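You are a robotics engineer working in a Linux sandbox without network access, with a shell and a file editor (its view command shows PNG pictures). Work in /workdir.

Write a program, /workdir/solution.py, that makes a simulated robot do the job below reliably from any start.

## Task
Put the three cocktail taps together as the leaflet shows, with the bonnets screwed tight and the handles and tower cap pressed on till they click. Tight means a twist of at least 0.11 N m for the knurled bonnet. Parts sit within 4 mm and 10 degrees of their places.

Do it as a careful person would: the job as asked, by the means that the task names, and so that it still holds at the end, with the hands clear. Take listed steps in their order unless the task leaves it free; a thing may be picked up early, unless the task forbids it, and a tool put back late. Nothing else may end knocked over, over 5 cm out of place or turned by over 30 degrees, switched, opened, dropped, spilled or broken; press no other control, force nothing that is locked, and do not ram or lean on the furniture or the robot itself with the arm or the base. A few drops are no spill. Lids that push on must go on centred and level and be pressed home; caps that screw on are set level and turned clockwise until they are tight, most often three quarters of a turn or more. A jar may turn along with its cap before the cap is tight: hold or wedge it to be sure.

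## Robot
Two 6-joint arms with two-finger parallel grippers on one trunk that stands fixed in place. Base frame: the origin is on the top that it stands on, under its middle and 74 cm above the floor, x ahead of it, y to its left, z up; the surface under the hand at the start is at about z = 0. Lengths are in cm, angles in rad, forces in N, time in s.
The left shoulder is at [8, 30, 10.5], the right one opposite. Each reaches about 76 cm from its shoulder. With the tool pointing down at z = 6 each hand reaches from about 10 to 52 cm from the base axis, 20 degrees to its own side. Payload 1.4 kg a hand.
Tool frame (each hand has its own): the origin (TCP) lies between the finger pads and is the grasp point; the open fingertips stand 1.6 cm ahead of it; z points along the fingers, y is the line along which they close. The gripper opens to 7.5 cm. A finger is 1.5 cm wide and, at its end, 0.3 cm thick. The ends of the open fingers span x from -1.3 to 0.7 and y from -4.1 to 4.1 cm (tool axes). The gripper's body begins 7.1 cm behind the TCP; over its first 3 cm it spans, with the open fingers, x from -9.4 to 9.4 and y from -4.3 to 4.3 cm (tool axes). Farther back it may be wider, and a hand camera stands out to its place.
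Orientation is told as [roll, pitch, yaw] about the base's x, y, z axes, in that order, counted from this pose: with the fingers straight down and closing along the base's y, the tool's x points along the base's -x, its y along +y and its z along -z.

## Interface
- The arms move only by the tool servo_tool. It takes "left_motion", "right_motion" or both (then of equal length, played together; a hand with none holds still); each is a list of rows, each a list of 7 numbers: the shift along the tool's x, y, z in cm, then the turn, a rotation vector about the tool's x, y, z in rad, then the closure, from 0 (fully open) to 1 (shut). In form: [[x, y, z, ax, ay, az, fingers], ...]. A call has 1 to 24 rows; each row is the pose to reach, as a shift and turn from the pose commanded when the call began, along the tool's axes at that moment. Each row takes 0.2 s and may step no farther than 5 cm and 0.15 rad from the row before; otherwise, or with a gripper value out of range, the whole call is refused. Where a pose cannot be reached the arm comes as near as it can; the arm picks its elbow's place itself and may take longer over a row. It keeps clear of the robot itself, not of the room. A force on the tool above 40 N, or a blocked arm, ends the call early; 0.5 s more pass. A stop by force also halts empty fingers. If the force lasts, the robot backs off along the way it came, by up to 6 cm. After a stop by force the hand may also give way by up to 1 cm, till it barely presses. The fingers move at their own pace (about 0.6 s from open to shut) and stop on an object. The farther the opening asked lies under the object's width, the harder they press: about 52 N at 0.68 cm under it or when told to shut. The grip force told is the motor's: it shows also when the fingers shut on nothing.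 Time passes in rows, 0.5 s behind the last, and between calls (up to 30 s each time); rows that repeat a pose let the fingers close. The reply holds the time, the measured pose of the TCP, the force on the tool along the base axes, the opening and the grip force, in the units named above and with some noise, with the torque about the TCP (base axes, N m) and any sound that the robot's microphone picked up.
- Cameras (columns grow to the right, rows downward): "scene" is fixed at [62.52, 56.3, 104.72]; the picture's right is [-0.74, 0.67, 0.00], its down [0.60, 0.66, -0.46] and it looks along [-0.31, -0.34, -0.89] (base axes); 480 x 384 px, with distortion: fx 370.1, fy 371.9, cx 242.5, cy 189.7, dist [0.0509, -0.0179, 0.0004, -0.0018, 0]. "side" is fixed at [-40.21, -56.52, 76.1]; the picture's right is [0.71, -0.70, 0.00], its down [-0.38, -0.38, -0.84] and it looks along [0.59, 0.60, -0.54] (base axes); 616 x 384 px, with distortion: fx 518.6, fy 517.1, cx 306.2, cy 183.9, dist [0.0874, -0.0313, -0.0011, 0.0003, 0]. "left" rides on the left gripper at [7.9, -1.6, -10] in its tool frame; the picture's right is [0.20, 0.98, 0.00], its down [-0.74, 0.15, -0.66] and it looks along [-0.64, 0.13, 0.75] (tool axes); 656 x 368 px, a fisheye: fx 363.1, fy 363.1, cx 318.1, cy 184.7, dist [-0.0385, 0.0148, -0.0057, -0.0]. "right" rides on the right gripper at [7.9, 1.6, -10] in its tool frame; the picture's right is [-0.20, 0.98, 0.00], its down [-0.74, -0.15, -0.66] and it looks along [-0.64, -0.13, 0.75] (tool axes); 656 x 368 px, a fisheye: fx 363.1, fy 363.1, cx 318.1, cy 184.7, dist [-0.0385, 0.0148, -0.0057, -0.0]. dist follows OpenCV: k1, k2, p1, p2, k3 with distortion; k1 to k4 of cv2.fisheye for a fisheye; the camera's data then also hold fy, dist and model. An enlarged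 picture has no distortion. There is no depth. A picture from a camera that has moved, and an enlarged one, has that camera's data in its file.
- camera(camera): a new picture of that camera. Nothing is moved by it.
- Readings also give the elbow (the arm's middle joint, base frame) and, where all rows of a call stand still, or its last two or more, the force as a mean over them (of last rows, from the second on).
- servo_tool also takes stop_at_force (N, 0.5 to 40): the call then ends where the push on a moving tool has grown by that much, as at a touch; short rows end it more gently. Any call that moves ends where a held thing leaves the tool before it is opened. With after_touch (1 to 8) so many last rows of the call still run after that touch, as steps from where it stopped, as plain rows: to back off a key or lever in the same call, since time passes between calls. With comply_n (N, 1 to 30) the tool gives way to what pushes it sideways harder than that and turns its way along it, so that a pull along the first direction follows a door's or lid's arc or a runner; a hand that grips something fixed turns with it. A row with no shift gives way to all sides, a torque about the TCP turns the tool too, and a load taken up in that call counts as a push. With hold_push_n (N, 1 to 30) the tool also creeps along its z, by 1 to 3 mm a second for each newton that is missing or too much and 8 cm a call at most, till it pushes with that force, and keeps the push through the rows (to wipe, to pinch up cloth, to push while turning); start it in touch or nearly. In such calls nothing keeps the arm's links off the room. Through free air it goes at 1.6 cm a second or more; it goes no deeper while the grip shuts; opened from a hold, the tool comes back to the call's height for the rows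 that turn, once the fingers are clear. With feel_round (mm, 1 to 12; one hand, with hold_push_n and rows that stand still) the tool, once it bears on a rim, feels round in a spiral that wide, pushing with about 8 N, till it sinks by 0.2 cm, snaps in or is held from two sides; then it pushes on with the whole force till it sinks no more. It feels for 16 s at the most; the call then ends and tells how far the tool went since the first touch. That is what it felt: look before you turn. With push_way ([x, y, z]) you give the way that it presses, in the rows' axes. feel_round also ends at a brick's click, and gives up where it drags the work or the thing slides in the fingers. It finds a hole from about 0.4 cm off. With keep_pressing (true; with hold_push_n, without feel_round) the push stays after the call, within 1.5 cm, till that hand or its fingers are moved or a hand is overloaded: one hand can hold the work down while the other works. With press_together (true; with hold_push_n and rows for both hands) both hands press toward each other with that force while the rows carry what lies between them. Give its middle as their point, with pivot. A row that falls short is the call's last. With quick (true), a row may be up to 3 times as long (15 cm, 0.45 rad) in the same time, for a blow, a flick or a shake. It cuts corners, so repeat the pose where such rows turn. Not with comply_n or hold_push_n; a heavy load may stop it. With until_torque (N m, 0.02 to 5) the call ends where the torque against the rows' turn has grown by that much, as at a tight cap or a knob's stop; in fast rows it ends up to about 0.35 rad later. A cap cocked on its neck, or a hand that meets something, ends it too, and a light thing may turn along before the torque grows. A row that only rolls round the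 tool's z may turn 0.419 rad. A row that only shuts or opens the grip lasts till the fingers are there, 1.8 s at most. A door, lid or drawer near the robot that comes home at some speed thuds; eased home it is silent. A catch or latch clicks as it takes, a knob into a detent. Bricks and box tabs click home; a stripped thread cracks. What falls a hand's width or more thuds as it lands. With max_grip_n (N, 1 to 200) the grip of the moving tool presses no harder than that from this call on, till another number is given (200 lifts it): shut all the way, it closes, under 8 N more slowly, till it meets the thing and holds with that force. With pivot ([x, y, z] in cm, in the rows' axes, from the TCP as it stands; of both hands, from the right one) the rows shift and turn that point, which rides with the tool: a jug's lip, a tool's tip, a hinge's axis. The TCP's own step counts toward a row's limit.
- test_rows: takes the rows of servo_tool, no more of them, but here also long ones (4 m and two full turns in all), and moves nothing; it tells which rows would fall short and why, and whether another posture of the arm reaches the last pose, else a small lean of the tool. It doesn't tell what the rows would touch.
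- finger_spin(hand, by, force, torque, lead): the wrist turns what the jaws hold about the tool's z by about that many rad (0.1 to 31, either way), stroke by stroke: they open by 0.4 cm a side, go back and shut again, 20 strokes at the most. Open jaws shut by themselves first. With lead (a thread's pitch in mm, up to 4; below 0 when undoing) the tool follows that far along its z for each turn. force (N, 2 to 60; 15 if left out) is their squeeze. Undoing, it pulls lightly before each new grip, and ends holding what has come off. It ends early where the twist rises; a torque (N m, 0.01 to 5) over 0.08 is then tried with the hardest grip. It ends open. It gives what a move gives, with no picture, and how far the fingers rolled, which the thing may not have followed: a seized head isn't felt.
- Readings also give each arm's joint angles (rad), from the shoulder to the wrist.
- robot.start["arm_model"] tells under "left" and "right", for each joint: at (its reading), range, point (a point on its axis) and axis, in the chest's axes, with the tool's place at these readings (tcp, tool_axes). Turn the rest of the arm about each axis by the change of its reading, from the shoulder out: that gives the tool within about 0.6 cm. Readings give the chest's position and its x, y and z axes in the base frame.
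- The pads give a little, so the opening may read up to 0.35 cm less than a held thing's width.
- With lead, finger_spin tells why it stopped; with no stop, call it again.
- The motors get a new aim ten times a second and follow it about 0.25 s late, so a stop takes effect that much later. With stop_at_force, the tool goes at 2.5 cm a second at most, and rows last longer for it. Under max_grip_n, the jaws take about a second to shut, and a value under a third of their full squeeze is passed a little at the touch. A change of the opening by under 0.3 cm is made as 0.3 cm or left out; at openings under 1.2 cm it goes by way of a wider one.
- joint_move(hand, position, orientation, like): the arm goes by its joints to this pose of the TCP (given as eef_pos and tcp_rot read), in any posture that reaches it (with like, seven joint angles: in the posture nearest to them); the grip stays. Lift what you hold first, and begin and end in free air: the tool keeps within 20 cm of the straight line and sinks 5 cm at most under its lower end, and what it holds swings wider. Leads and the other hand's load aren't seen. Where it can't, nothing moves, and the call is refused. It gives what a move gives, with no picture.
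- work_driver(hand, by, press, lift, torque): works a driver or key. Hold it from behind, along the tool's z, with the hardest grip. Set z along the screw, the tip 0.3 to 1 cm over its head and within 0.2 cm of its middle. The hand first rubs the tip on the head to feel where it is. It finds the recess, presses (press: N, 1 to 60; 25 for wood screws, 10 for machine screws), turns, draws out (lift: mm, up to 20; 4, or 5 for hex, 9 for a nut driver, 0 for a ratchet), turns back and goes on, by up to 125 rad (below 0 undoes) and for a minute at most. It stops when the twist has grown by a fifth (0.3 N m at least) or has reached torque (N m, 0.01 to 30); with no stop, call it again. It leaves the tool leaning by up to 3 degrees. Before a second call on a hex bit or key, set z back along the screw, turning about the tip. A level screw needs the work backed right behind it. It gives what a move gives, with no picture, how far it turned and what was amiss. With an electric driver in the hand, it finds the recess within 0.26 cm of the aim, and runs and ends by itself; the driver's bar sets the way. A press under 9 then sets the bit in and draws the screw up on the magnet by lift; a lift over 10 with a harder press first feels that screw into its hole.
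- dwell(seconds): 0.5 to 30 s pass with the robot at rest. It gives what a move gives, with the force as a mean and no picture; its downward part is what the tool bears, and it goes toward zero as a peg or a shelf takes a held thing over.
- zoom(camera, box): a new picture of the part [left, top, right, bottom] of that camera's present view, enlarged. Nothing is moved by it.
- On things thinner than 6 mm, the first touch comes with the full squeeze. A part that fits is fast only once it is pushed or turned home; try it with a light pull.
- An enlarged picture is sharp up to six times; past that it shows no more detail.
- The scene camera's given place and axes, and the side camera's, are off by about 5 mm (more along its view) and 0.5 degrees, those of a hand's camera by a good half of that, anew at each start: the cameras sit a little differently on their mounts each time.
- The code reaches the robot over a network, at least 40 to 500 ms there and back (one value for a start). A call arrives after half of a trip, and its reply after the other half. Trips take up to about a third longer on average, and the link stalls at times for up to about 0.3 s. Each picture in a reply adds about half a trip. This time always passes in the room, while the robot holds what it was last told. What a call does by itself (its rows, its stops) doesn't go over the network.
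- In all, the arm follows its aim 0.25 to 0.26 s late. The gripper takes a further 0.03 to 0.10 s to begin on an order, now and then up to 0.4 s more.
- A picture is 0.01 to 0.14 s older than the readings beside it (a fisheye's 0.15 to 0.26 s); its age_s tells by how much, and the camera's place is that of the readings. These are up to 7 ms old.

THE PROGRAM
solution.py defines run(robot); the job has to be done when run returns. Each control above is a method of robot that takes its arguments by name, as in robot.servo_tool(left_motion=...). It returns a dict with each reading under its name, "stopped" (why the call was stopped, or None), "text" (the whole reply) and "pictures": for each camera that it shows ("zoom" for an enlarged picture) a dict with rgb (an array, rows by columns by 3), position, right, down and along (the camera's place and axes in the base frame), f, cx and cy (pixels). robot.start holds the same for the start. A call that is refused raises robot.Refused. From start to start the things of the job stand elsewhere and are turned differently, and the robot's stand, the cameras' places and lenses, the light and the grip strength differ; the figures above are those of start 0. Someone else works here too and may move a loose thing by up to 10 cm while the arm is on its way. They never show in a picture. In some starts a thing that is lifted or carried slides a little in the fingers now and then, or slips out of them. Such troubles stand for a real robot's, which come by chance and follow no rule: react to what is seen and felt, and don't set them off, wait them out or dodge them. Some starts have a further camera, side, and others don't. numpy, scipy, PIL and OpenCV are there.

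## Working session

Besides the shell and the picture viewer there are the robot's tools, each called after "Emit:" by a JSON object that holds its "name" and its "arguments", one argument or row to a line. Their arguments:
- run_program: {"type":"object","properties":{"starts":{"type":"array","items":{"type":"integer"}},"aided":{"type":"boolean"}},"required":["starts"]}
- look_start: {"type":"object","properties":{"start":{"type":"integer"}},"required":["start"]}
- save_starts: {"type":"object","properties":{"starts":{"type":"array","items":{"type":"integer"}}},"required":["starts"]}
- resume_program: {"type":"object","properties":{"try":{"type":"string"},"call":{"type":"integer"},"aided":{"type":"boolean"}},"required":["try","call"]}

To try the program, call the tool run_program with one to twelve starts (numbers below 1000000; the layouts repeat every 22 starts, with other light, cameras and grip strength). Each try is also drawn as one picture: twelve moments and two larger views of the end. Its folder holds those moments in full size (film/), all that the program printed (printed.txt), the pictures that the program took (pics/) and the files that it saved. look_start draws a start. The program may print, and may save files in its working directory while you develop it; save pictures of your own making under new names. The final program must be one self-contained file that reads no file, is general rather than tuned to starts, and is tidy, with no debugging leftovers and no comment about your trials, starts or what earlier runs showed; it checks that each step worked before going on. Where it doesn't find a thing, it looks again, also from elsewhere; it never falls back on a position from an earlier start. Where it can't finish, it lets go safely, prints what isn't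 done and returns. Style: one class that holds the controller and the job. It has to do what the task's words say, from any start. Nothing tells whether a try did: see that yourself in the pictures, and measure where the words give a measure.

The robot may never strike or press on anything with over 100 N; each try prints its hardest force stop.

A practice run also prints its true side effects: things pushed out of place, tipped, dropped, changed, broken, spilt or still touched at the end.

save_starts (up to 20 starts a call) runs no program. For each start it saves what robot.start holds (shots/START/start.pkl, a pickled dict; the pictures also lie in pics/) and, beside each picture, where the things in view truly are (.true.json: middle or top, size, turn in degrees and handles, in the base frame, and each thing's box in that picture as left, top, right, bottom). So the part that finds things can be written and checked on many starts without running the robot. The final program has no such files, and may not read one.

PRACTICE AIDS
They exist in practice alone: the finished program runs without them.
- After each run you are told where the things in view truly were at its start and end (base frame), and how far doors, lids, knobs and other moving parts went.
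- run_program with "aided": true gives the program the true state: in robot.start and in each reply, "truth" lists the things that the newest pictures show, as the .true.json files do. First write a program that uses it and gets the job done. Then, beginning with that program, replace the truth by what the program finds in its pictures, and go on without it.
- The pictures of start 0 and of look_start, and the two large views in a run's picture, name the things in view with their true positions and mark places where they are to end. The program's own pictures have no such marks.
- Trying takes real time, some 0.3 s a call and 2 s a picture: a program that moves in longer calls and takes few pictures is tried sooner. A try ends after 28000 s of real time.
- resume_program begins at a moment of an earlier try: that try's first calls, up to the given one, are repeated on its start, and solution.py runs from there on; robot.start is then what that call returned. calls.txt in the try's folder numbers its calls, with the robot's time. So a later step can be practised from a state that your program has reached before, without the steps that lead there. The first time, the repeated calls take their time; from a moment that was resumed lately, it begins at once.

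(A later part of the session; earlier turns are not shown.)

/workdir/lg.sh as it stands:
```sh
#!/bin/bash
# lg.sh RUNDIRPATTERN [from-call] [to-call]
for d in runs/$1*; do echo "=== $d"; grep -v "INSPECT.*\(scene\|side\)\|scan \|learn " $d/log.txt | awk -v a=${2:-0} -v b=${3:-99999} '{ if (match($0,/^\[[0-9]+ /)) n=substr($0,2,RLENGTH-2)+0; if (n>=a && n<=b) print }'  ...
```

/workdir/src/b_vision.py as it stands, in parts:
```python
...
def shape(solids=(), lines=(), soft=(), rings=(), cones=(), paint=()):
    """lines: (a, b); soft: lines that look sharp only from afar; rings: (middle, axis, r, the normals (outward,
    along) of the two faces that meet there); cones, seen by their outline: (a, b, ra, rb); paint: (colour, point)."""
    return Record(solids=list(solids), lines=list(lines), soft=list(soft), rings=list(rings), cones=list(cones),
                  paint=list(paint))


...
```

Emit:
{"name": "run_program", "arguments": {
  "starts": [6,0],
  "aided": true
}}

```text
start 6: the program ran to its end; ended at 860 s after 407 calls; force stops 0; side effects: taps handle1 is still touched; picture: runs/025_start6/film.png
truly, at the start (base frame, cm): drip tray middle [22.4, 43.2, 1.1], turned -107.0 degrees; drip grate middle [37.2, 42.0, 1.6], turned -97.0 degrees; negroni badge middle [40.6, -21.6, 4.7], turned -99.0 degrees; valve lever middle [36.5, -13.9, 2.8], turned -99.0 degrees; nylon bush middle [29.1, -11.8, 0.5], turned -92.0 degrees; spritz badge middle [39.5, -28.5, 4.7], turned -99.0 degrees; valve lever middle [35.4, -20.8, 2.8], turned -99.0 degrees; nylon bush middle [12.0, -11.4, 0.5], turned -74.0 degrees; mojito badge middle [41.7, -14.7, 4.7], turned -99.0 degrees; valve lever middle [34.4, -27.7, 2.8], turned -99.0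 degrees; nylon bush middle [24.8, -26.9, 0.5], turned -80.0 degrees; tower cap middle [48.1, 35.6, 1.5], turned -78.0 degrees; knurled bonnet middle [15.3, -6.5, 1.1], turned -101.0 degrees; tap handle middle [46.8, -15.5, 5.5], turned -99.0 degrees; knurled bonnet middle [17.1, -24.2, 1.1], turned -96.0 degrees; tap handle middle [45.7, -22.4, 5.5], turned -99.0 degrees
truly, at the end (base frame, cm): drip tray middle [27.4, 10.4, 1.7], turned 90.0 degrees; drip grate middle [27.3, 10.4, 2.6], turned -90.0 degrees; negroni badge middle [34.5, 18.3, 21.9], turned -91.0 degrees; valve lever middle [29.3, 18.3, 20.1], turned -93.0 degrees; nylon bush middle [29.3, 18.3, 19.9], turned -29.0 degrees; spritz badge middle [34.5, 10.5, 21.9], turned -91.0 degrees; valve lever middle [35.4, -20.8, 2.8], turned -99.0 degrees; nylon bush middle [12.0, -11.4, 0.5], turned -74.0 degrees; mojito badge middle [34.4, 2.7, 21.9], turned -90.0 degrees; valve lever middle [34.4, -27.7, 2.8], turned -99.0 degrees; nylon bush middle [24.8, -26.9, 0.5], turned -80.0 degrees; tower cap middle [39.3, 10.5, 20.5], turned -118.0 degrees; knurled bonnet middle [29.3, 18.3, 19.7], turned -52.0 degrees; tap handle middle [29.2, 17.8, 26.9], turned -44.0 degrees; knurled bonnet middle [17.1, -24.2, 1.1], turned -96.0 degrees; tap handle middle [45.7, -22.4, 5.5], turned -99.0 degrees
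; d.mount(kind,goal); d.checkpoint('done '+kind)
                                   ~~~~~~~^^^^^^^^^^^
  File "solution.py", line 1543, in mount
    clicked = self.put(move.arm, move.place)
  File "solution.py", line 1360, in put
    self.measure_grip(arm)
    ~~~~~~~~~~~~~~~~~^^^^^
  File "solution.py", line 1628, in measure_grip
    super().measure_grip(arm); s.say('   held',*s.tr(arm.held))
    ~~~~~~~~~~~~~~~~~~~~^^^^^
  File "solution.py", line 1288, in measure_grip
    raise Setback("the %s does not show in the hand" % thing.kind)
<run_path>.Setback: the handle does not show in the hand

calls 407 real 925

start 0: the program ran to its end; ended at 927 s after 469 calls; force stops 0; side effects: none; picture: runs/025_start0/film.png
truly, at the start (base frame, cm): drip tray middle [20.8, 38.8, 1.1], turned -96.0 degrees; drip grate middle [36.8, 38.4, 1.6], turned -93.0 degrees; negroni badge middle [45.1, -16.4, 4.7], turned -86.0 degrees; valve lever middle [39.4, -9.7, 2.8], turned -86.0 degrees; nylon bush middle [10.6, 6.1, 0.5], turned -78.0 degrees; spritz badge middle [45.5, -23.3, 4.7], turned -86.0 degrees; valve lever middle [39.9, -16.7, 2.8], turned -86.0 degrees; nylon bush middle [11.7, -4.3, 0.5], turned -94.0 degrees; mojito badge middle [44.6, -9.4, 4.7], turned -86.0 degrees; valve lever middle [40.4, -23.7, 2.8], turned -86.0 degrees; nylon bush middle [13.5, -18.1, 0.5], turned -116.0 degrees; tower cap middle [47.0, 30.5, 1.5], turned -90.0 degrees; knurled bonnet middle [30.3, -15.0, 1.1], turned -70.0 degrees; tap handle middle [49.8, -9.0, 5.5], turned -86.0 degrees; knurled bonnet middle [15.4, -22.5, 1.1], turned -93.0 degrees; tap handle middle [50.3, -16.0, 5.5], turned -86.0 degrees
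truly, at the end (base frame, cm): drip tray middle [27.4, 10.4, 1.7], turned 90.0 degrees; drip grate middle [27.5, 10.5, 2.6], turned -89.0 degrees; negroni badge middle [34.5, 18.3, 21.9], turned -91.0 degrees; valve lever middle [29.3, 18.3, 20.1], turned -108.0 degrees; nylon bush middle [10.6, 6.1, 0.5], turned -78.0 degrees; spritz badge middle [34.5, 10.5, 21.9], turned -90.0 degrees; valve lever middle [29.3, 10.5, 20.1], turned -50.0 degrees; nylon bush middle [29.3, 18.3, 19.9], turned -58.0 degrees; mojito badge middle [34.6, 2.7, 21.9], turned -91.0 degrees; valve lever middle [29.3, 2.7, 20.1], turned -50.0 degrees; nylon bush middle [13.5, -18.1, 0.5], turned -116.0 degrees; tower cap middle [39.3, 10.5, 20.5], turned -120.0 degrees; knurled bonnet middle [29.3, 18.3, 19.7], turned -97.0 degrees; tap handle middle [29.3, 18.3, 25.0], turned -52.0 degrees; knurled bonnet middle [15.4, -22.5, 1.1], turned -93.0 degrees; tap handle middle [50.3, -16.0, 5.5], turned -86.0 degrees
er().fetch(arm,thing,hold); s.off(arm,s.tool(arm),'lifted')
                                                                                                      ~~~~~~~~~~~~~^^^^^^^^^^^^^^^^
  File "solution.py", line 1250, in fetch
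    pose = self.reach_for(arm, thing, pose, hold.opening)
  File "solution.py", line 1635, in reach_for
    return super().reach_for(arm,thing,pose,opening)
           ~~~~~~~~~~~~~~~~~^^^^^^^^^^^^^^^^^^^^^^^^
  File "solution.py", line 1243, in reach_for
    raise Setback("the %s is not where it was" % thing.kind)
<run_path>.Setback: the bush is not where it was

calls 469 real 973
```

```bash
cd /workdir; W=190 ./lg.sh 025_start0 | sed -n '/STEP/,/Traceback/p' | grep -v "^ \|sight_long m\|sight_on_tower m\|lifted\|checkpoint\|sight_place\|approach" | sed 's/the force on the tool changed.*//; s/left hand//'
```

```text
[57 84s] STEP tray [-12.1 0. 0.6]
[57 84s] fetch tray left tilt 10.0 w 0.35 [1. 0. 0.]
[61 94s] INSPECT tray left sure match 0.79 paint 0.0 share 0.79 n 205 at [-18.85 28.59 -0.11] -5.99
[66 103s] detour left 70 149 54 5.5
[76 129s] release off mm [0. 1.1 -0.8] deg [0.3 0.2 0. ] F [-2.4, 1.1, 3.0] T [-0.24, -0.13, 0.03] w 0.28 51.9
[76 129s] true [23.5, 10.9, 2.4] [1.3, 3.5] 90.0 0
[82 138s] SEEN tray [-15.64 0.36 1.04] up [-1.32 0.07] yaw 179.78 true [23.5, 10.9, 2.4] [1.3, 3.5] 90.0 0
[82 138s] nudge [0.1 0.33 0.03]
[82 138s] prod left [-15.4 13.57 2.31] z [0.18 -0.18 -0.97]
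[91 158s] nudged [-0. -0.33 0. ] 0.0
[95 163s] SEEN tray [-15.88 0.23 1.16] up [6.67 0.15] yaw 179.81 true [23.6, 10.6, 2.3] [0.6, 4.0] 90.0 8
[95 163s] nudge [-4.08 0.19 0.02]
[95 163s] prod left [-21.33 -0.13 3.19] z [0.28 -0.51 -0.81]
[104 185s] nudged [4.05 -0.01 -0.47] 0.0
[108 192s] SEEN tray [-11.84 -0.03 0.49] up [-0.63 -0.22] yaw -179.79 true [27.4, 10.4, 1.7] [0.6, 2.8] 90.0 0
[108 192s] STEP grate [-12.1 0. 0.75]
[108 192s] fetch grate left tilt 40.0 w 1.05 [0. 1. 0.]
[111 200s] INSPECT grate left sure match 0.82 paint 0.71 share 0.88 n 840 at [-2.82 28.05 0. ] 177.57
[116 209s] detour left 67 171 80 23.1
[124 251s] > {'stop_at_force': 8} ["stopped in row 4 (): 
[124 251s] release off mm [-0.2 0.1 0.3] deg [-0.1 0. 0.1] F [-0.8, 0.7, -0.3] T [-0.02, -0.02, -0.03] w 1.03 52.1
[124 251s] true [27.6, 6.5, 4.4] [2.7, 6.1] -90.0 0
[130 259s] SEEN grate [-11.71 -3.73 1.99] up [-0.45 5.28] yaw -179.07 true [27.5, 6.9, 3.7] [1.0, 6.3] -89.0 5
[130 259s] nudge [0.08 -4. -0.09]
[130 259s] prod left [-11.3 -16.2 5.23] z [0.5 0.15 -0.85]
[141 283s] nudged [-0.06 3.98 -0.37] 0.0
[145 289s] SEEN grate [-11.9 -0.03 1.04] up [-0.2 -0.05] yaw -179.41 true [27.5, 10.5, 2.6] [1.0, 4.2] -89.0 0
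[145 289s] STEP cap [0. 0. 19.]
[145 289s] fetch cap left tilt 25.0 w 5.4 [0. 0. 0.]
[147 296s] INSPECT cap left sure match 0.79 paint 0.81 share 1.0 n 283 at [7.43 20.37 0.02] -0.0
[157 312s] measure_grip match 0.76 338 moved mm [0.4 0.4 1.2] deg [0.7 0.1 0.1]
[157 312s] held true [39.2, 10.8, 23.3] [21.8, 24.8] -120.0 1
[162 319s] > {'stop_at_force': 8} ["stopped in row 7 (): 
[162 319s] before press [-0.36 0.23 21.57] true [39.3, 10.5, 20.6] [19.1, 22.2] -120.0 1
[163 321s] > {'hold_push_n': 12} ['heard: snap']
[163 321s] after [-0.37 0.25 21.3 ] [-1.8, 0.2, 12.7] true [39.3, 10.5, 20.5] [19.0, 21.9] -120.0 0
[164 322s] release off mm [0.4 0.7 0.3] deg [-0.3 -0.7 0.1] F [-4.7, 1.3, 4.0] T [0.06, -0.21, 0.05] w 5.29 52.2
[164 322s] true [39.3, 10.5, 20.5] [19.0, 21.9] -120.0 0
[168 326s] SEEN cap True [0.03 0. 19.15] [0.2 0.6 -30. ] tilt 0.6 true [39.3, 10.5, 20.5] [19.0, 21.9] -120.0 0
[168 326s] STEP red [-4.79 7.8 18.7 ]
[168 326s] fetch red right tilt 50.0 w 5.0 [0. 0. 0.]
[172 336s] INSPECT red right sure match 0.75 paint 1.0 share 0.86 n 216 at [5.09 -27.59 1.32] 3.62
[179 349s] measure_grip match 0.82 247 moved mm [-1.6 0.3 0.7] deg [-1. -1.1 -0.6]
[179 349s] held true [34.2, 3.1, 25.0] [21.7, 28.2] -89.0 0
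[186 359s] release off mm [0.2 0.3 -1.7] deg [0.1 0. -0.2] F [0.0, 1.8, 3.6] T [-0.02, 0.08, 0.03] w 4.9 36.5
[186 359s] true [34.6, 2.7, 21.9] [18.6, 25.1] -90.0 1
[188 362s] fetch red left tilt 40.0 w 5.0 [0. 0. 0.]
[193 372s] SEEN red True [-4.28 -7.73 18.38] [-0.8 -7.2 -0.3] tilt 7.27 true [34.4, 2.7, 21.9] [18.6, 25.1] -90.0 3
[203 387s] measure_grip match 0.83 288 moved mm [-1.3 -0.5 2.1] deg [1.3 3.6 1.6]
[203 387s] held true [34.0, 18.1, 24.9] [21.6, 28.2] -89.0 5
[208 395s] release off mm [-0.2 0.2 -2. ] deg [-0.2 -0.5 -0.1] F [-0.4, -1.4, 4.8] T [0.03, 0.12, -0.02] w 4.9 36.9
[208 395s] true [34.5, 18.3, 21.9] [18.6, 25.1] -91.0 0
[212 398s] SEEN red True [-4.78 7.8 18.61] [0.4 0.3 -0.5] tilt 0.51 true [34.5, 18.3, 21.9] [18.6, 25.1] -91.0 0
[212 398s] STEP orange [-4.79 0. 18.7 ]
[212 398s] fetch orange right tilt 60.0 w 5.0 [0. 0. 0.]
[215 406s] INSPECT orange right sure match 0.65 paint 1.0 share 0.92 n 217 at [5.36 -34.52 1.39] 3.19
[222 420s] measure_grip match 0.82 256 moved mm [-0.6 -0.1 1.6] deg [-0.5 -0.9 -0.2]
[222 420s] held true [34.0, 10.6, 24.9] [21.6, 28.1] -89.0 0
[230 431s] release off mm [0.2 0.4 -1.8] deg [-0. -0.1 0. ] F [1.2, 4.3, 2.5] T [-0.04, 0.0, 0.02] w 4.9 36.8
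[230 431s] true [34.6, 10.6, 21.9] [18.6, 25.1] -90.0 1
[234 434s] SEEN orange True [-4.8 0.09 18.58] [0.8 0.2 0.1] tilt 0.8 true [34.5, 10.5, 21.9] [18.6, 25.1] -90.0 0
[234 434s] STEP green [-4.79 -7.8 18.7 ]
[234 434s] fetch green left tilt 40.0 w 5.0 [0. 0. 0.]
[237 446s] INSPECT green left sure match 0.81 paint 1.0 share 0.82 n 200 at [5.21 -19.79 1.33] 4.26
[247 462s] measure_grip match 0.79 292 moved mm [1. -0.4 0.4] deg [4. -0.7 1.1]
[247 462s] held true [34.7, 2.6, 24.7] [21.3, 28.1] -90.0 4
[253 470s] release off mm [-0.7 -0.5 -1.8] deg [-0.3 -0. -0.2] F [1.4, -2.5, 4.5] T [0.02, 0.06, 0.01] w 4.88 36.4
[253 470s] true [34.5, 2.7, 21.9] [18.6, 25.1] -91.0 1
[257 474s] SEEN green True [-4.85 -7.76 18.63] [0.1 3. -0.4] tilt 3.05 true [34.6, 2.7, 21.9] [18.6, 25.1] -91.0 3
[257 474s] STEP lever [-10.03 7.8 17.8 ]
[257 474s] fetch lever left tilt 35.0 w 0.8 [0. 0. 0.]
[260 481s] INSPECT lever left sure match 0.62 paint 0.0 share 0.77 n 182 at [0.21 -19.94 0.42] -15.78
[267 496s] measure_grip match 0.64 257 moved mm [-1.2 1. 1.2] deg [-0.5 -1. 0. ]
[267 496s] held true [29.4, 18.4, 23.7] [21.4, 26.0] -101.0 1
[272 504s] release off mm [0.3 0.9 0.1] deg [-0.1 -0.6 0.5] F [-1.4, 1.2, 6.7] T [0.03, 0.04, 0.01] w 0.67 44.0
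[272 504s] true [29.4, 18.3, 20.1] [17.8, 22.4] -101.0 0
[276 508s] SEEN lever True [-10.01 7.78 17.88] [-0.1 -0.4 -30. ] tilt 0.39 true [29.3, 18.3, 20.1] [17.8, 22.4] -101.0 0
[276 508s] STEP bush [-10.03 7.8 19.4 ]
[276 508s] fetch bush left tilt 25.0 w 1.9 [0. 0. 0.]
[279 515s] INSPECT bush left sure match 0.76 paint 1.0 share 1.01 n 282 at [-27.82 -14.69 0.1 ] -90.0
[287 531s] measure_grip match 0.65 465 moved mm [0.4 0.8 1. ] deg [0. -0.5 0.1]
[287 531s] held true [29.6, 18.4, 24.4] [23.9, 24.9] -34.0 1
[294 542s] > {'stop_at_force': 8} ["stopped in row 16 (): 
[294 542s] release off mm [-0.5 0.3 1.2] deg [-0.1 -0.3 0.4] F [-3.0, 0.5, -0.7] T [0.01, 0.02, -0.04] w 1.79 24.9
[294 542s] true [29.4, 18.3, 19.9] [19.4, 20.4] -34.0 0
[298 545s] SEEN bush True [-10.09 7.83 19.61] [0.2 -0. -30. ] tilt 0.17 true [29.4, 18.3, 19.9] [19.4, 20.4] -34.0 0
[298 545s] STEP bonnet [-10.03 7.8 19.1 ]
[298 545s] fetch bonnet left tilt 25.0 w 2.9 [0. 0. 0.]
[301 553s] INSPECT bonnet left sure match 0.62 paint 1.0 share 1.0 n 301 at [-8.88 -25.75 -0.23] -60.0
[308 569s] measure_grip match 0.62 407 moved mm [-0.3 1.4 1.1] deg [0.1 -0.1 0. ]
[308 569s] held true [29.0, 18.6, 25.4] [24.3, 26.5] -40.0 0
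[313 577s] > {'stop_at_force': 8} ["stopped in row 13 (): 
[313 577s] before press [-10.15 7.89 22.1 ] true [29.3, 18.2, 21.4] [20.3, 22.5] -40.0 0
[314 595s] > {'hold_push_n': 10, 'feel_round': 3} ['the left tool went since the first touch: [-0.05, 0.06, -0.06]']
[314 595s] after [-10.43 8.03 21. ] [-0.1, -1.3, 10.1] true [29.1, 18.3, 20.5] [19.2, 21.7] -41.0 5
[314 595s] release off mm [-0.7 1.2 0.7] deg [-2.1 -4.1 -0.5] F [-0.1, -1.3, 10.1] T [0.04, -0.13, 0.04] w 2.76 35.4
[314 595s] true [29.1, 18.3, 20.5] [19.2, 21.7] -41.0 5
[318 598s] SEEN bonnet True [-9.82 7.69 18.96] [-0.2 -1. -30. ] tilt 0.99 true [29.3, 18.3, 20.2] [19.1, 21.3] -97.0 0
[321 602s] SEEN bonnet True [-9.75 7.93 18.95] [0.4 -0.7 0. ] tilt 0.78 true [29.3, 18.3, 20.2] [19.1, 21.3] -97.0 0
[328 618s] stroke 18 [0.01, -0.05, 0.08] true [29.3, 18.3, 20.1] [19.0, 21.2] -180.0 0
[333 633s] stroke 18 [-0.03, 0.03, 0.04] true [29.3, 18.3, 20.1] [19.0, 21.2] 96.0 0
[338 648s] stroke 18 [-0.06, -0.05, 0.06] true [29.3, 18.3, 20.0] [18.9, 21.1] 10.0 0
[344 663s] stroke 18 [-0.15, -0.05, 0.09] true [29.3, 18.3, 20.0] [18.9, 21.1] -75.0 0
[350 678s] stroke 18 [-0.04, 0.04, 0.04] true [29.3, 18.3, 20.0] [18.9, 21.1] -160.0 0
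[357 695s] stroke 18 [-0.03, 0.0, 0.03] true [29.3, 18.3, 19.9] [18.8, 21.0] 118.0 0
[362 710s] stroke 18 [-0.09, -0.1, 0.03] true [29.3, 18.3, 19.9] [18.8, 21.0] 34.0 0
[367 724s] stroke 18 [-0.09, -0.01, 0.0] true [29.3, 18.3, 19.9] [18.8, 21.0] -51.0 0
[373 739s] stroke 18 [-0.07, -0.05, 0.01] true [29.3, 18.3, 19.8] [18.7, 20.9] -136.0 0
[378 755s] stroke 18 [-0.13, 0.04, 0.03] true [29.3, 18.3, 19.8] [18.7, 20.9] 139.0 0
[383 770s] stroke 18 [0.05, -0.08, 0.0] true [29.3, 18.3, 19.8] [18.7, 20.9] 56.0 0
[388 786s] stroke 18 [0.07, 0.03, 0.06] true [29.3, 18.3, 19.7] [18.6, 20.8] -28.0 0
[393 800s] > {'hold_push_n': 3, 'until_torque': 0.15} ['stopped in row 13 (): the torque grew by the amount asked; the commanded pose is now the measured one']
[393 800s] stroke 18 [0.09, 0.05, -0.14] true [29.3, 18.3, 19.7] [18.6, 20.8] -89.0 0
[394 802s] stroke 5 [0.17, -0.02, 0.38] true [29.3, 18.3, 19.7] [18.6, 20.8] -97.0 0
[398 805s] SEEN bonnet True [-9.89 7.62 18.54] [-0.6 -0.8 0. ] tilt 1.0 true [29.3, 18.3, 19.7] [18.6, 20.8] -97.0 0
[398 805s] STEP handle [-10.03 7.8 20.9 ]
[398 805s] fetch handle right tilt 55.0 w 2.36 [0. 0. 0.]
[402 816s] INSPECT handle right sure match 0.65 paint 0.0 share 0.9 n 233 at [9.9 -20.19 1.11] 24.23
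[409 830s] measure_grip match 0.58 282 moved mm [-0.8 0.9 2.4] deg [-0.3 0.2 0. ]
[409 830s] held true [29.0, 18.1, 28.6] [24.5, 32.7] -50.0 1
[417 842s] before press [-10.37 7.12 26.64] true [29.4, 18.4, 25.1] [21.0, 29.2] -50.0 1
[418 843s] after [-10.22 7.16 26.35] [-1.6, -1.5, 8.7] true [29.4, 18.5, 25.1] [20.9, 29.2] -50.0 1
[418 843s] before press [-10.22 7.16 26.35] true [29.4, 18.5, 25.1] [20.9, 29.2] -50.0 1
[419 844s] after [-9.93 7.63 26.07] [-2.2, -2.7, 12.5] true [29.6, 18.8, 25.0] [20.8, 29.3] -51.0 7
[419 844s] before press [-9.93 7.63 26.07] true [29.6, 18.8, 25.0] [20.8, 29.3] -51.0 7
[420 846s] after [-9.83 7.77 25.49] [-4.4, -10.3, 16.2] true [29.6, 18.8, 25.0] [20.7, 29.3] -52.0 8
[420 846s] before press [-9.83 7.77 25.49] true [29.6, 18.8, 25.0] [20.7, 29.3] -52.0 8
[421 847s] > {'hold_push_n': 30} ['heard: snap']
[421 847s] after [-9.82 7.83 24.62] [-9.1, -16.2, 22.5] true [29.6, 18.8, 25.0] [20.7, 29.3] -52.0 8
[422 849s] release off mm [3.4 7.7 -11.3] deg [-0.3 0.2 0.2] F [-4.3, -7.6, 15.4] T [0.45, -0.17, 0.02] w 2.28 52.0
[422 849s] true [29.6, 18.8, 25.0] [20.7, 29.3] -52.0 8
[426 852s] SEEN handle True [-10.04 7.79 20.72] [-0.8 0.6 60. ] tilt 0.95 true [29.3, 18.3, 25.0] [20.9, 29.1] -52.0 0
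[426 852s] STEP lever [-10.03 0. 17.8 ]
[426 852s] fetch lever right tilt 35.0 w 0.8 [0. 0. 0.]
[429 860s] INSPECT lever right sure match 0.55 paint 0.0 share 0.79 n 191 at [0. -27.81 0.43] 24.23
[436 875s] measure_grip match 0.63 309 moved mm [-1.2 -0.1 2.3] deg [0.5 -0.8 -0.1]
[436 875s] held true [29.1, 10.3, 23.1] [20.8, 25.4] -51.0 1
[441 883s] > {'stop_at_force': 8} ["stopped in row 11 (right hand): 
[441 883s] release off mm [-1.2 -0.1 0.5] deg [0.3 0. 0.2] F [0.2, -0.5, 0.1] T [-0.01, 0.02, -0.04] w 0.69 44.9
[441 883s] true [29.4, 10.5, 20.1] [17.8, 22.4] -50.0 1
[445 886s] SEEN lever True [-10.04 -0.02 17.94] [0.5 -0.8 60. ] tilt 0.96 true [29.3, 10.5, 20.1] [17.8, 22.4] -50.0 0
[445 886s] STEP lever [-10.03 -7.8 17.8 ]
[445 886s] fetch lever right tilt 30.0 w 0.8 [0. 0. 0.]
[447 892s] INSPECT lever right sure match 0.58 paint 0.0 share 0.81 n 185 at [0.39 -34.78 0.48] 14.23
[457 909s] measure_grip match 0.64 275 moved mm [-0.2 0.9 2.3] deg [0.8 -1.1 -0.1]
[457 909s] held true [29.1, 3.0, 23.4] [21.1, 25.7] -50.0 1
[462 917s] release off mm [-1.7 0.1 0.3] deg [0.4 0.2 0.2] F [0.4, 0.1, 8.0] T [-0.02, 0.04, 0.02] w 0.69 44.0
[462 917s] true [29.4, 2.7, 20.1] [17.8, 22.4] -50.0 1
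[466 920s] SEEN lever True [-10.05 -7.85 17.95] [0.1 -0.5 50. ] tilt 0.52 true [29.3, 2.7, 20.1] [17.8, 22.4] -50.0 0
[466 920s] STEP bush [-10.03 0. 19.4 ]
[466 920s] fetch bush right tilt 35.0 w 1.9 [0. 0. 0.]
[469 927s] INSPECT bush right no match 0.73 paint 0.12 share 1.0 n 306 at [-29.23 -4.64 0.25] 100.0
[469 927s] Traceback (most recent call last):
<run_path>.Setback: the bush is not where it was
```

```bash
cd /workdir; W=170 ./lg.sh 025_start6 | sed -n '/STEP/,/Traceback/p' | grep  "SEEN\|nudge \|measure_g\|held\|fetch\|>\|after\|INSP\|detour" | sed 's/the force on the tool changed.*//; s/left hand//' | grep -v "stop_at_force\|fetch [ctg]"; python3 show.py r025_start6 c3 w600 395-407; cp view/a.png view/b.png; python3 show.py r025_start0 c3 w600 193 402 469; python3 -c "
import cv2,numpy as np
a=cv2.imread('view/b.png');b=cv2.imread('view/a.png');w=max(a.shape[1],b.shape[1]);cv2.imwrite('view/a.png',np.vstack([np.pad(x,((0,0),(0,w-x.shape[1]),(0,0))) for x in (a,b)]))"
```

```text
[72 92s] INSPECT tray left sure match 0.76 paint 0.0 share 0.79 n 205 at [-17.05 33.11 -0.2 ] -17.04
[78 103s] detour left 73 140 76 9.8
[95 143s] SEEN tray [-15.61 0.52 1.21] up [-1.18 -0.13] yaw -178.82 true [23.6, 11.1, 2.4] [1.3, 3.5] 91.0 0
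[95 143s] nudge [0.09 0.62 -0.14]
[108 167s] SEEN tray [-15.57 0.01 0.92] up [5.1 -0.73] yaw -178.7 true [23.8, 10.5, 2.3] [0.6, 3.9] 91.0 7
[108 167s] nudge [-3.77 0.26 -0.16]
[122 195s] SEEN tray [-11.98 -0.02 0.59] up [-0.73 -0.29] yaw -179.79 true [27.4, 10.4, 1.7] [0.6, 2.8] 90.0 0
[125 203s] INSPECT grate left sure match 0.81 paint 0.8 share 0.86 n 820 at [-2.27 31.82 -0.01] 173.63
[130 213s] detour left 77 106 46 3.9
[146 242s] SEEN grate [-12.1 -4.18 2.14] up [0.42 5.3 ] yaw 179.95 true [27.4, 6.5, 3.7] [1.0, 6.3] -90.0 5
[146 242s] nudge [-0.13 -4.47 0.03]
[159 269s] SEEN grate [-12.2 -0.1 1.01] up [0.54 0.35] yaw 179.66 true [27.3, 10.4, 2.6] [1.0, 4.2] -90.0 0
[161 278s] INSPECT cap left sure match 0.78 paint 0.72 share 1.0 n 293 at [8.76 25.4 -0.06] 10.0
[171 294s] measure_grip match 0.74 346 moved mm [-0.9 1.3 -0.7] deg [0.7 0.1 0.2]
[171 294s] held true [39.5, 10.5, 23.1] [21.6, 24.6] -118.0 1
[180 306s] after [-0.32 0.15 21.35] [-3.3, 2.5, 10.7] true [39.3, 10.5, 20.5] [19.0, 22.1] -118.0 2
[181 308s] > {'hold_push_n': 18} ['heard: snap']
[181 308s] after [-0.32 0.23 21.21] [-3.9, 1.6, 18.9] true [39.3, 10.5, 20.5] [19.0, 21.9] -118.0 0
[186 313s] SEEN cap True [0.04 -0.01 19.15] [-0.4 -0.1 -30. ] tilt 0.44 true [39.3, 10.5, 20.5] [19.0, 21.9] -118.0 0
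[186 313s] fetch red left tilt 55.0 w 5.0 [0. 0. 0.]
[190 325s] INSPECT red left sure match 0.82 paint 1.0 share 0.76 n 179 at [1.13 -32.06 1.13] -8.28
[201 346s] measure_grip match 0.82 249 moved mm [2. 1.2 1.2] deg [0.8 -1.9 1.3]
[201 346s] held true [34.9, 18.2, 25.5] [22.2, 28.7] -90.0 0
[211 358s] SEEN red True [-4.8 7.78 18.56] [-0. 1.4 0. ] tilt 1.4 true [34.5, 18.3, 21.9] [18.6, 25.1] -91.0 0
[211 358s] fetch orange right tilt 45.0 w 0.62 [0. 0. 0.]
[215 368s] INSPECT orange right sure match 0.72 paint 0.92 share 0.89 n 215 at [0.17 -39.14 1.55] -7.59
[222 382s] measure_grip match 0.67 264 moved mm [-0.8 -0.7 1.3] deg [0.9 -0.4 1.2]
[222 382s] held true [34.9, 10.4, 25.3] [22.0, 28.6] -90.0 1
[234 397s] SEEN orange True [-4.88 0.06 18.66] [1.5 0.7 0.2] tilt 1.66 true [34.5, 10.5, 21.9] [18.6, 25.1] -91.0 0
[235 403s] detour left 98 131 58 18.3
[238 430s] INSPECT green left sure match 0.81 paint 1.0 share 0.81 n 196 at [2.31 -25.12 1.19] -8.51
[245 442s] measure_grip match 0.77 298 moved mm [1. 0.3 1. ] deg [-0. -0.5 0.8]
[245 442s] held true [34.6, 2.5, 25.0] [21.7, 28.2] -90.0 0
[257 457s] SEEN green True [-4.79 -7.73 18.62] [0.2 -2.5 -0.1] tilt 2.48 true [34.4, 2.7, 21.9] [18.6, 25.1] -90.0 3
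[257 457s] fetch lever left tilt 25.0 w 0.8 [0. 0. 0.]
[258 460s] detour left 32 81 38 3.7
[261 471s] INSPECT lever left sure match 0.53 paint 0.0 share 0.81 n 180 at [-2.86 -24.35 0.32] -18.69
[266 480s] detour left 64 138 59 23.9
[269 514s] measure_grip match 0.64 260 moved mm [0.4 -0.9 -0.5] deg [-0.2 -1.1 0.1]
[269 514s] held true [29.4, 18.1, 23.2] [20.9, 25.5] -110.0 0
[278 525s] SEEN lever True [-10.03 7.83 17.94] [-0. -0.3 -30. ] tilt 0.34 true [29.3, 18.3, 20.1] [17.8, 22.4] -108.0 0
[278 525s] fetch bush left tilt 25.0 w 1.9 [0. 0. 0.]
[281 532s] INSPECT bush left sure match 0.76 paint 1.0 share 1.0 n 284 at [-10.44 -22.42 -0.04] -60.0
[288 547s] measure_grip match 0.63 426 moved mm [0.2 -0.1 1.8] deg [0.3 -0. 0.1]
[288 547s] held true [29.6, 18.0, 24.6] [24.1, 25.1] -59.0 0
[297 576s] > {'hold_push_n': 10, 'feel_round': 3} ['the left tool went since the first touch: [0.01, 0.04, -0.14]']
[297 576s] after [-10.63 8.39 21.06] [-2.6, -2.2, 11.7] true [29.4, 18.4, 19.9] [19.4, 20.5] -54.0 2
[301 579s] SEEN bush True [-10.18 7.85 19.55] [0. -0. -30.] tilt 0.03 true [29.3, 18.3, 19.9] [19.4, 20.4] -54.0 0
[301 579s] fetch bonnet left tilt 25.0 w 2.9 [0. 0. 0.]
[304 586s] INSPECT bonnet left sure match 0.6 paint 1.0 share 0.99 n 299 at [-24.03 -17.38 -0.14] -80.0
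[311 600s] measure_grip match 0.6 385 moved mm [1.2 -0.2 -0.2] deg [-0.6 -0.6 -0. ]
[311 600s] held true [29.4, 18.4, 25.2] [24.0, 26.3] -50.0 1
[317 626s] > {'hold_push_n': 10, 'feel_round': 3} ['the left tool went since the first touch: [0.01, -0.01, -0.09]']
[317 626s] after [-10.7 8.15 21.18] [0.5, -0.8, 7.6] true [29.1, 18.4, 20.4] [19.2, 21.7] -50.0 4
[321 629s] SEEN bonnet True [-9.88 7.75 19.04] [0.1 -2. -30. ] tilt 2.0 true [29.3, 18.3, 20.2] [19.1, 21.3] -52.0 0
[324 633s] SEEN bonnet True [-9.74 7.93 18.95] [0.4 -0.7 0. ] tilt 0.83 true [29.3, 18.3, 20.2] [19.1, 21.3] -52.0 0
[391 831s] > {'hold_push_n': 3, 'until_torque': 0.15} ['stopped in row 12 (): the torque grew by the amount asked; the commanded pose is now the measured one']
[396 836s] SEEN bonnet True [-9.9 7.65 18.55] [-0.8 -0.7 -0. ] tilt 1.0 true [29.3, 18.3, 19.7] [18.6, 20.8] -52.0 0
[396 836s] fetch handle right tilt 55.0 w 2.36 [0. 0. 0.]
[400 846s] INSPECT handle right sure match 0.67 paint 0.0 share 0.92 n 230 at [7.38 -25.91 1.29] 11.31
[407 860s] measure_grip match 0.27 271 moved mm [-1.7 -0.3 -0. ] deg [-1.5 -1.8 -0.9]
 self.measure_grip(arm)
 File "solution.py", line 1628, in measure_grip
 super().measure_grip(arm); s.say(' held',*s.tr(arm.held))
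 File "solution.py", line 1288, in measure_grip
<run_path>.Setback: the handle does not show in the hand
```

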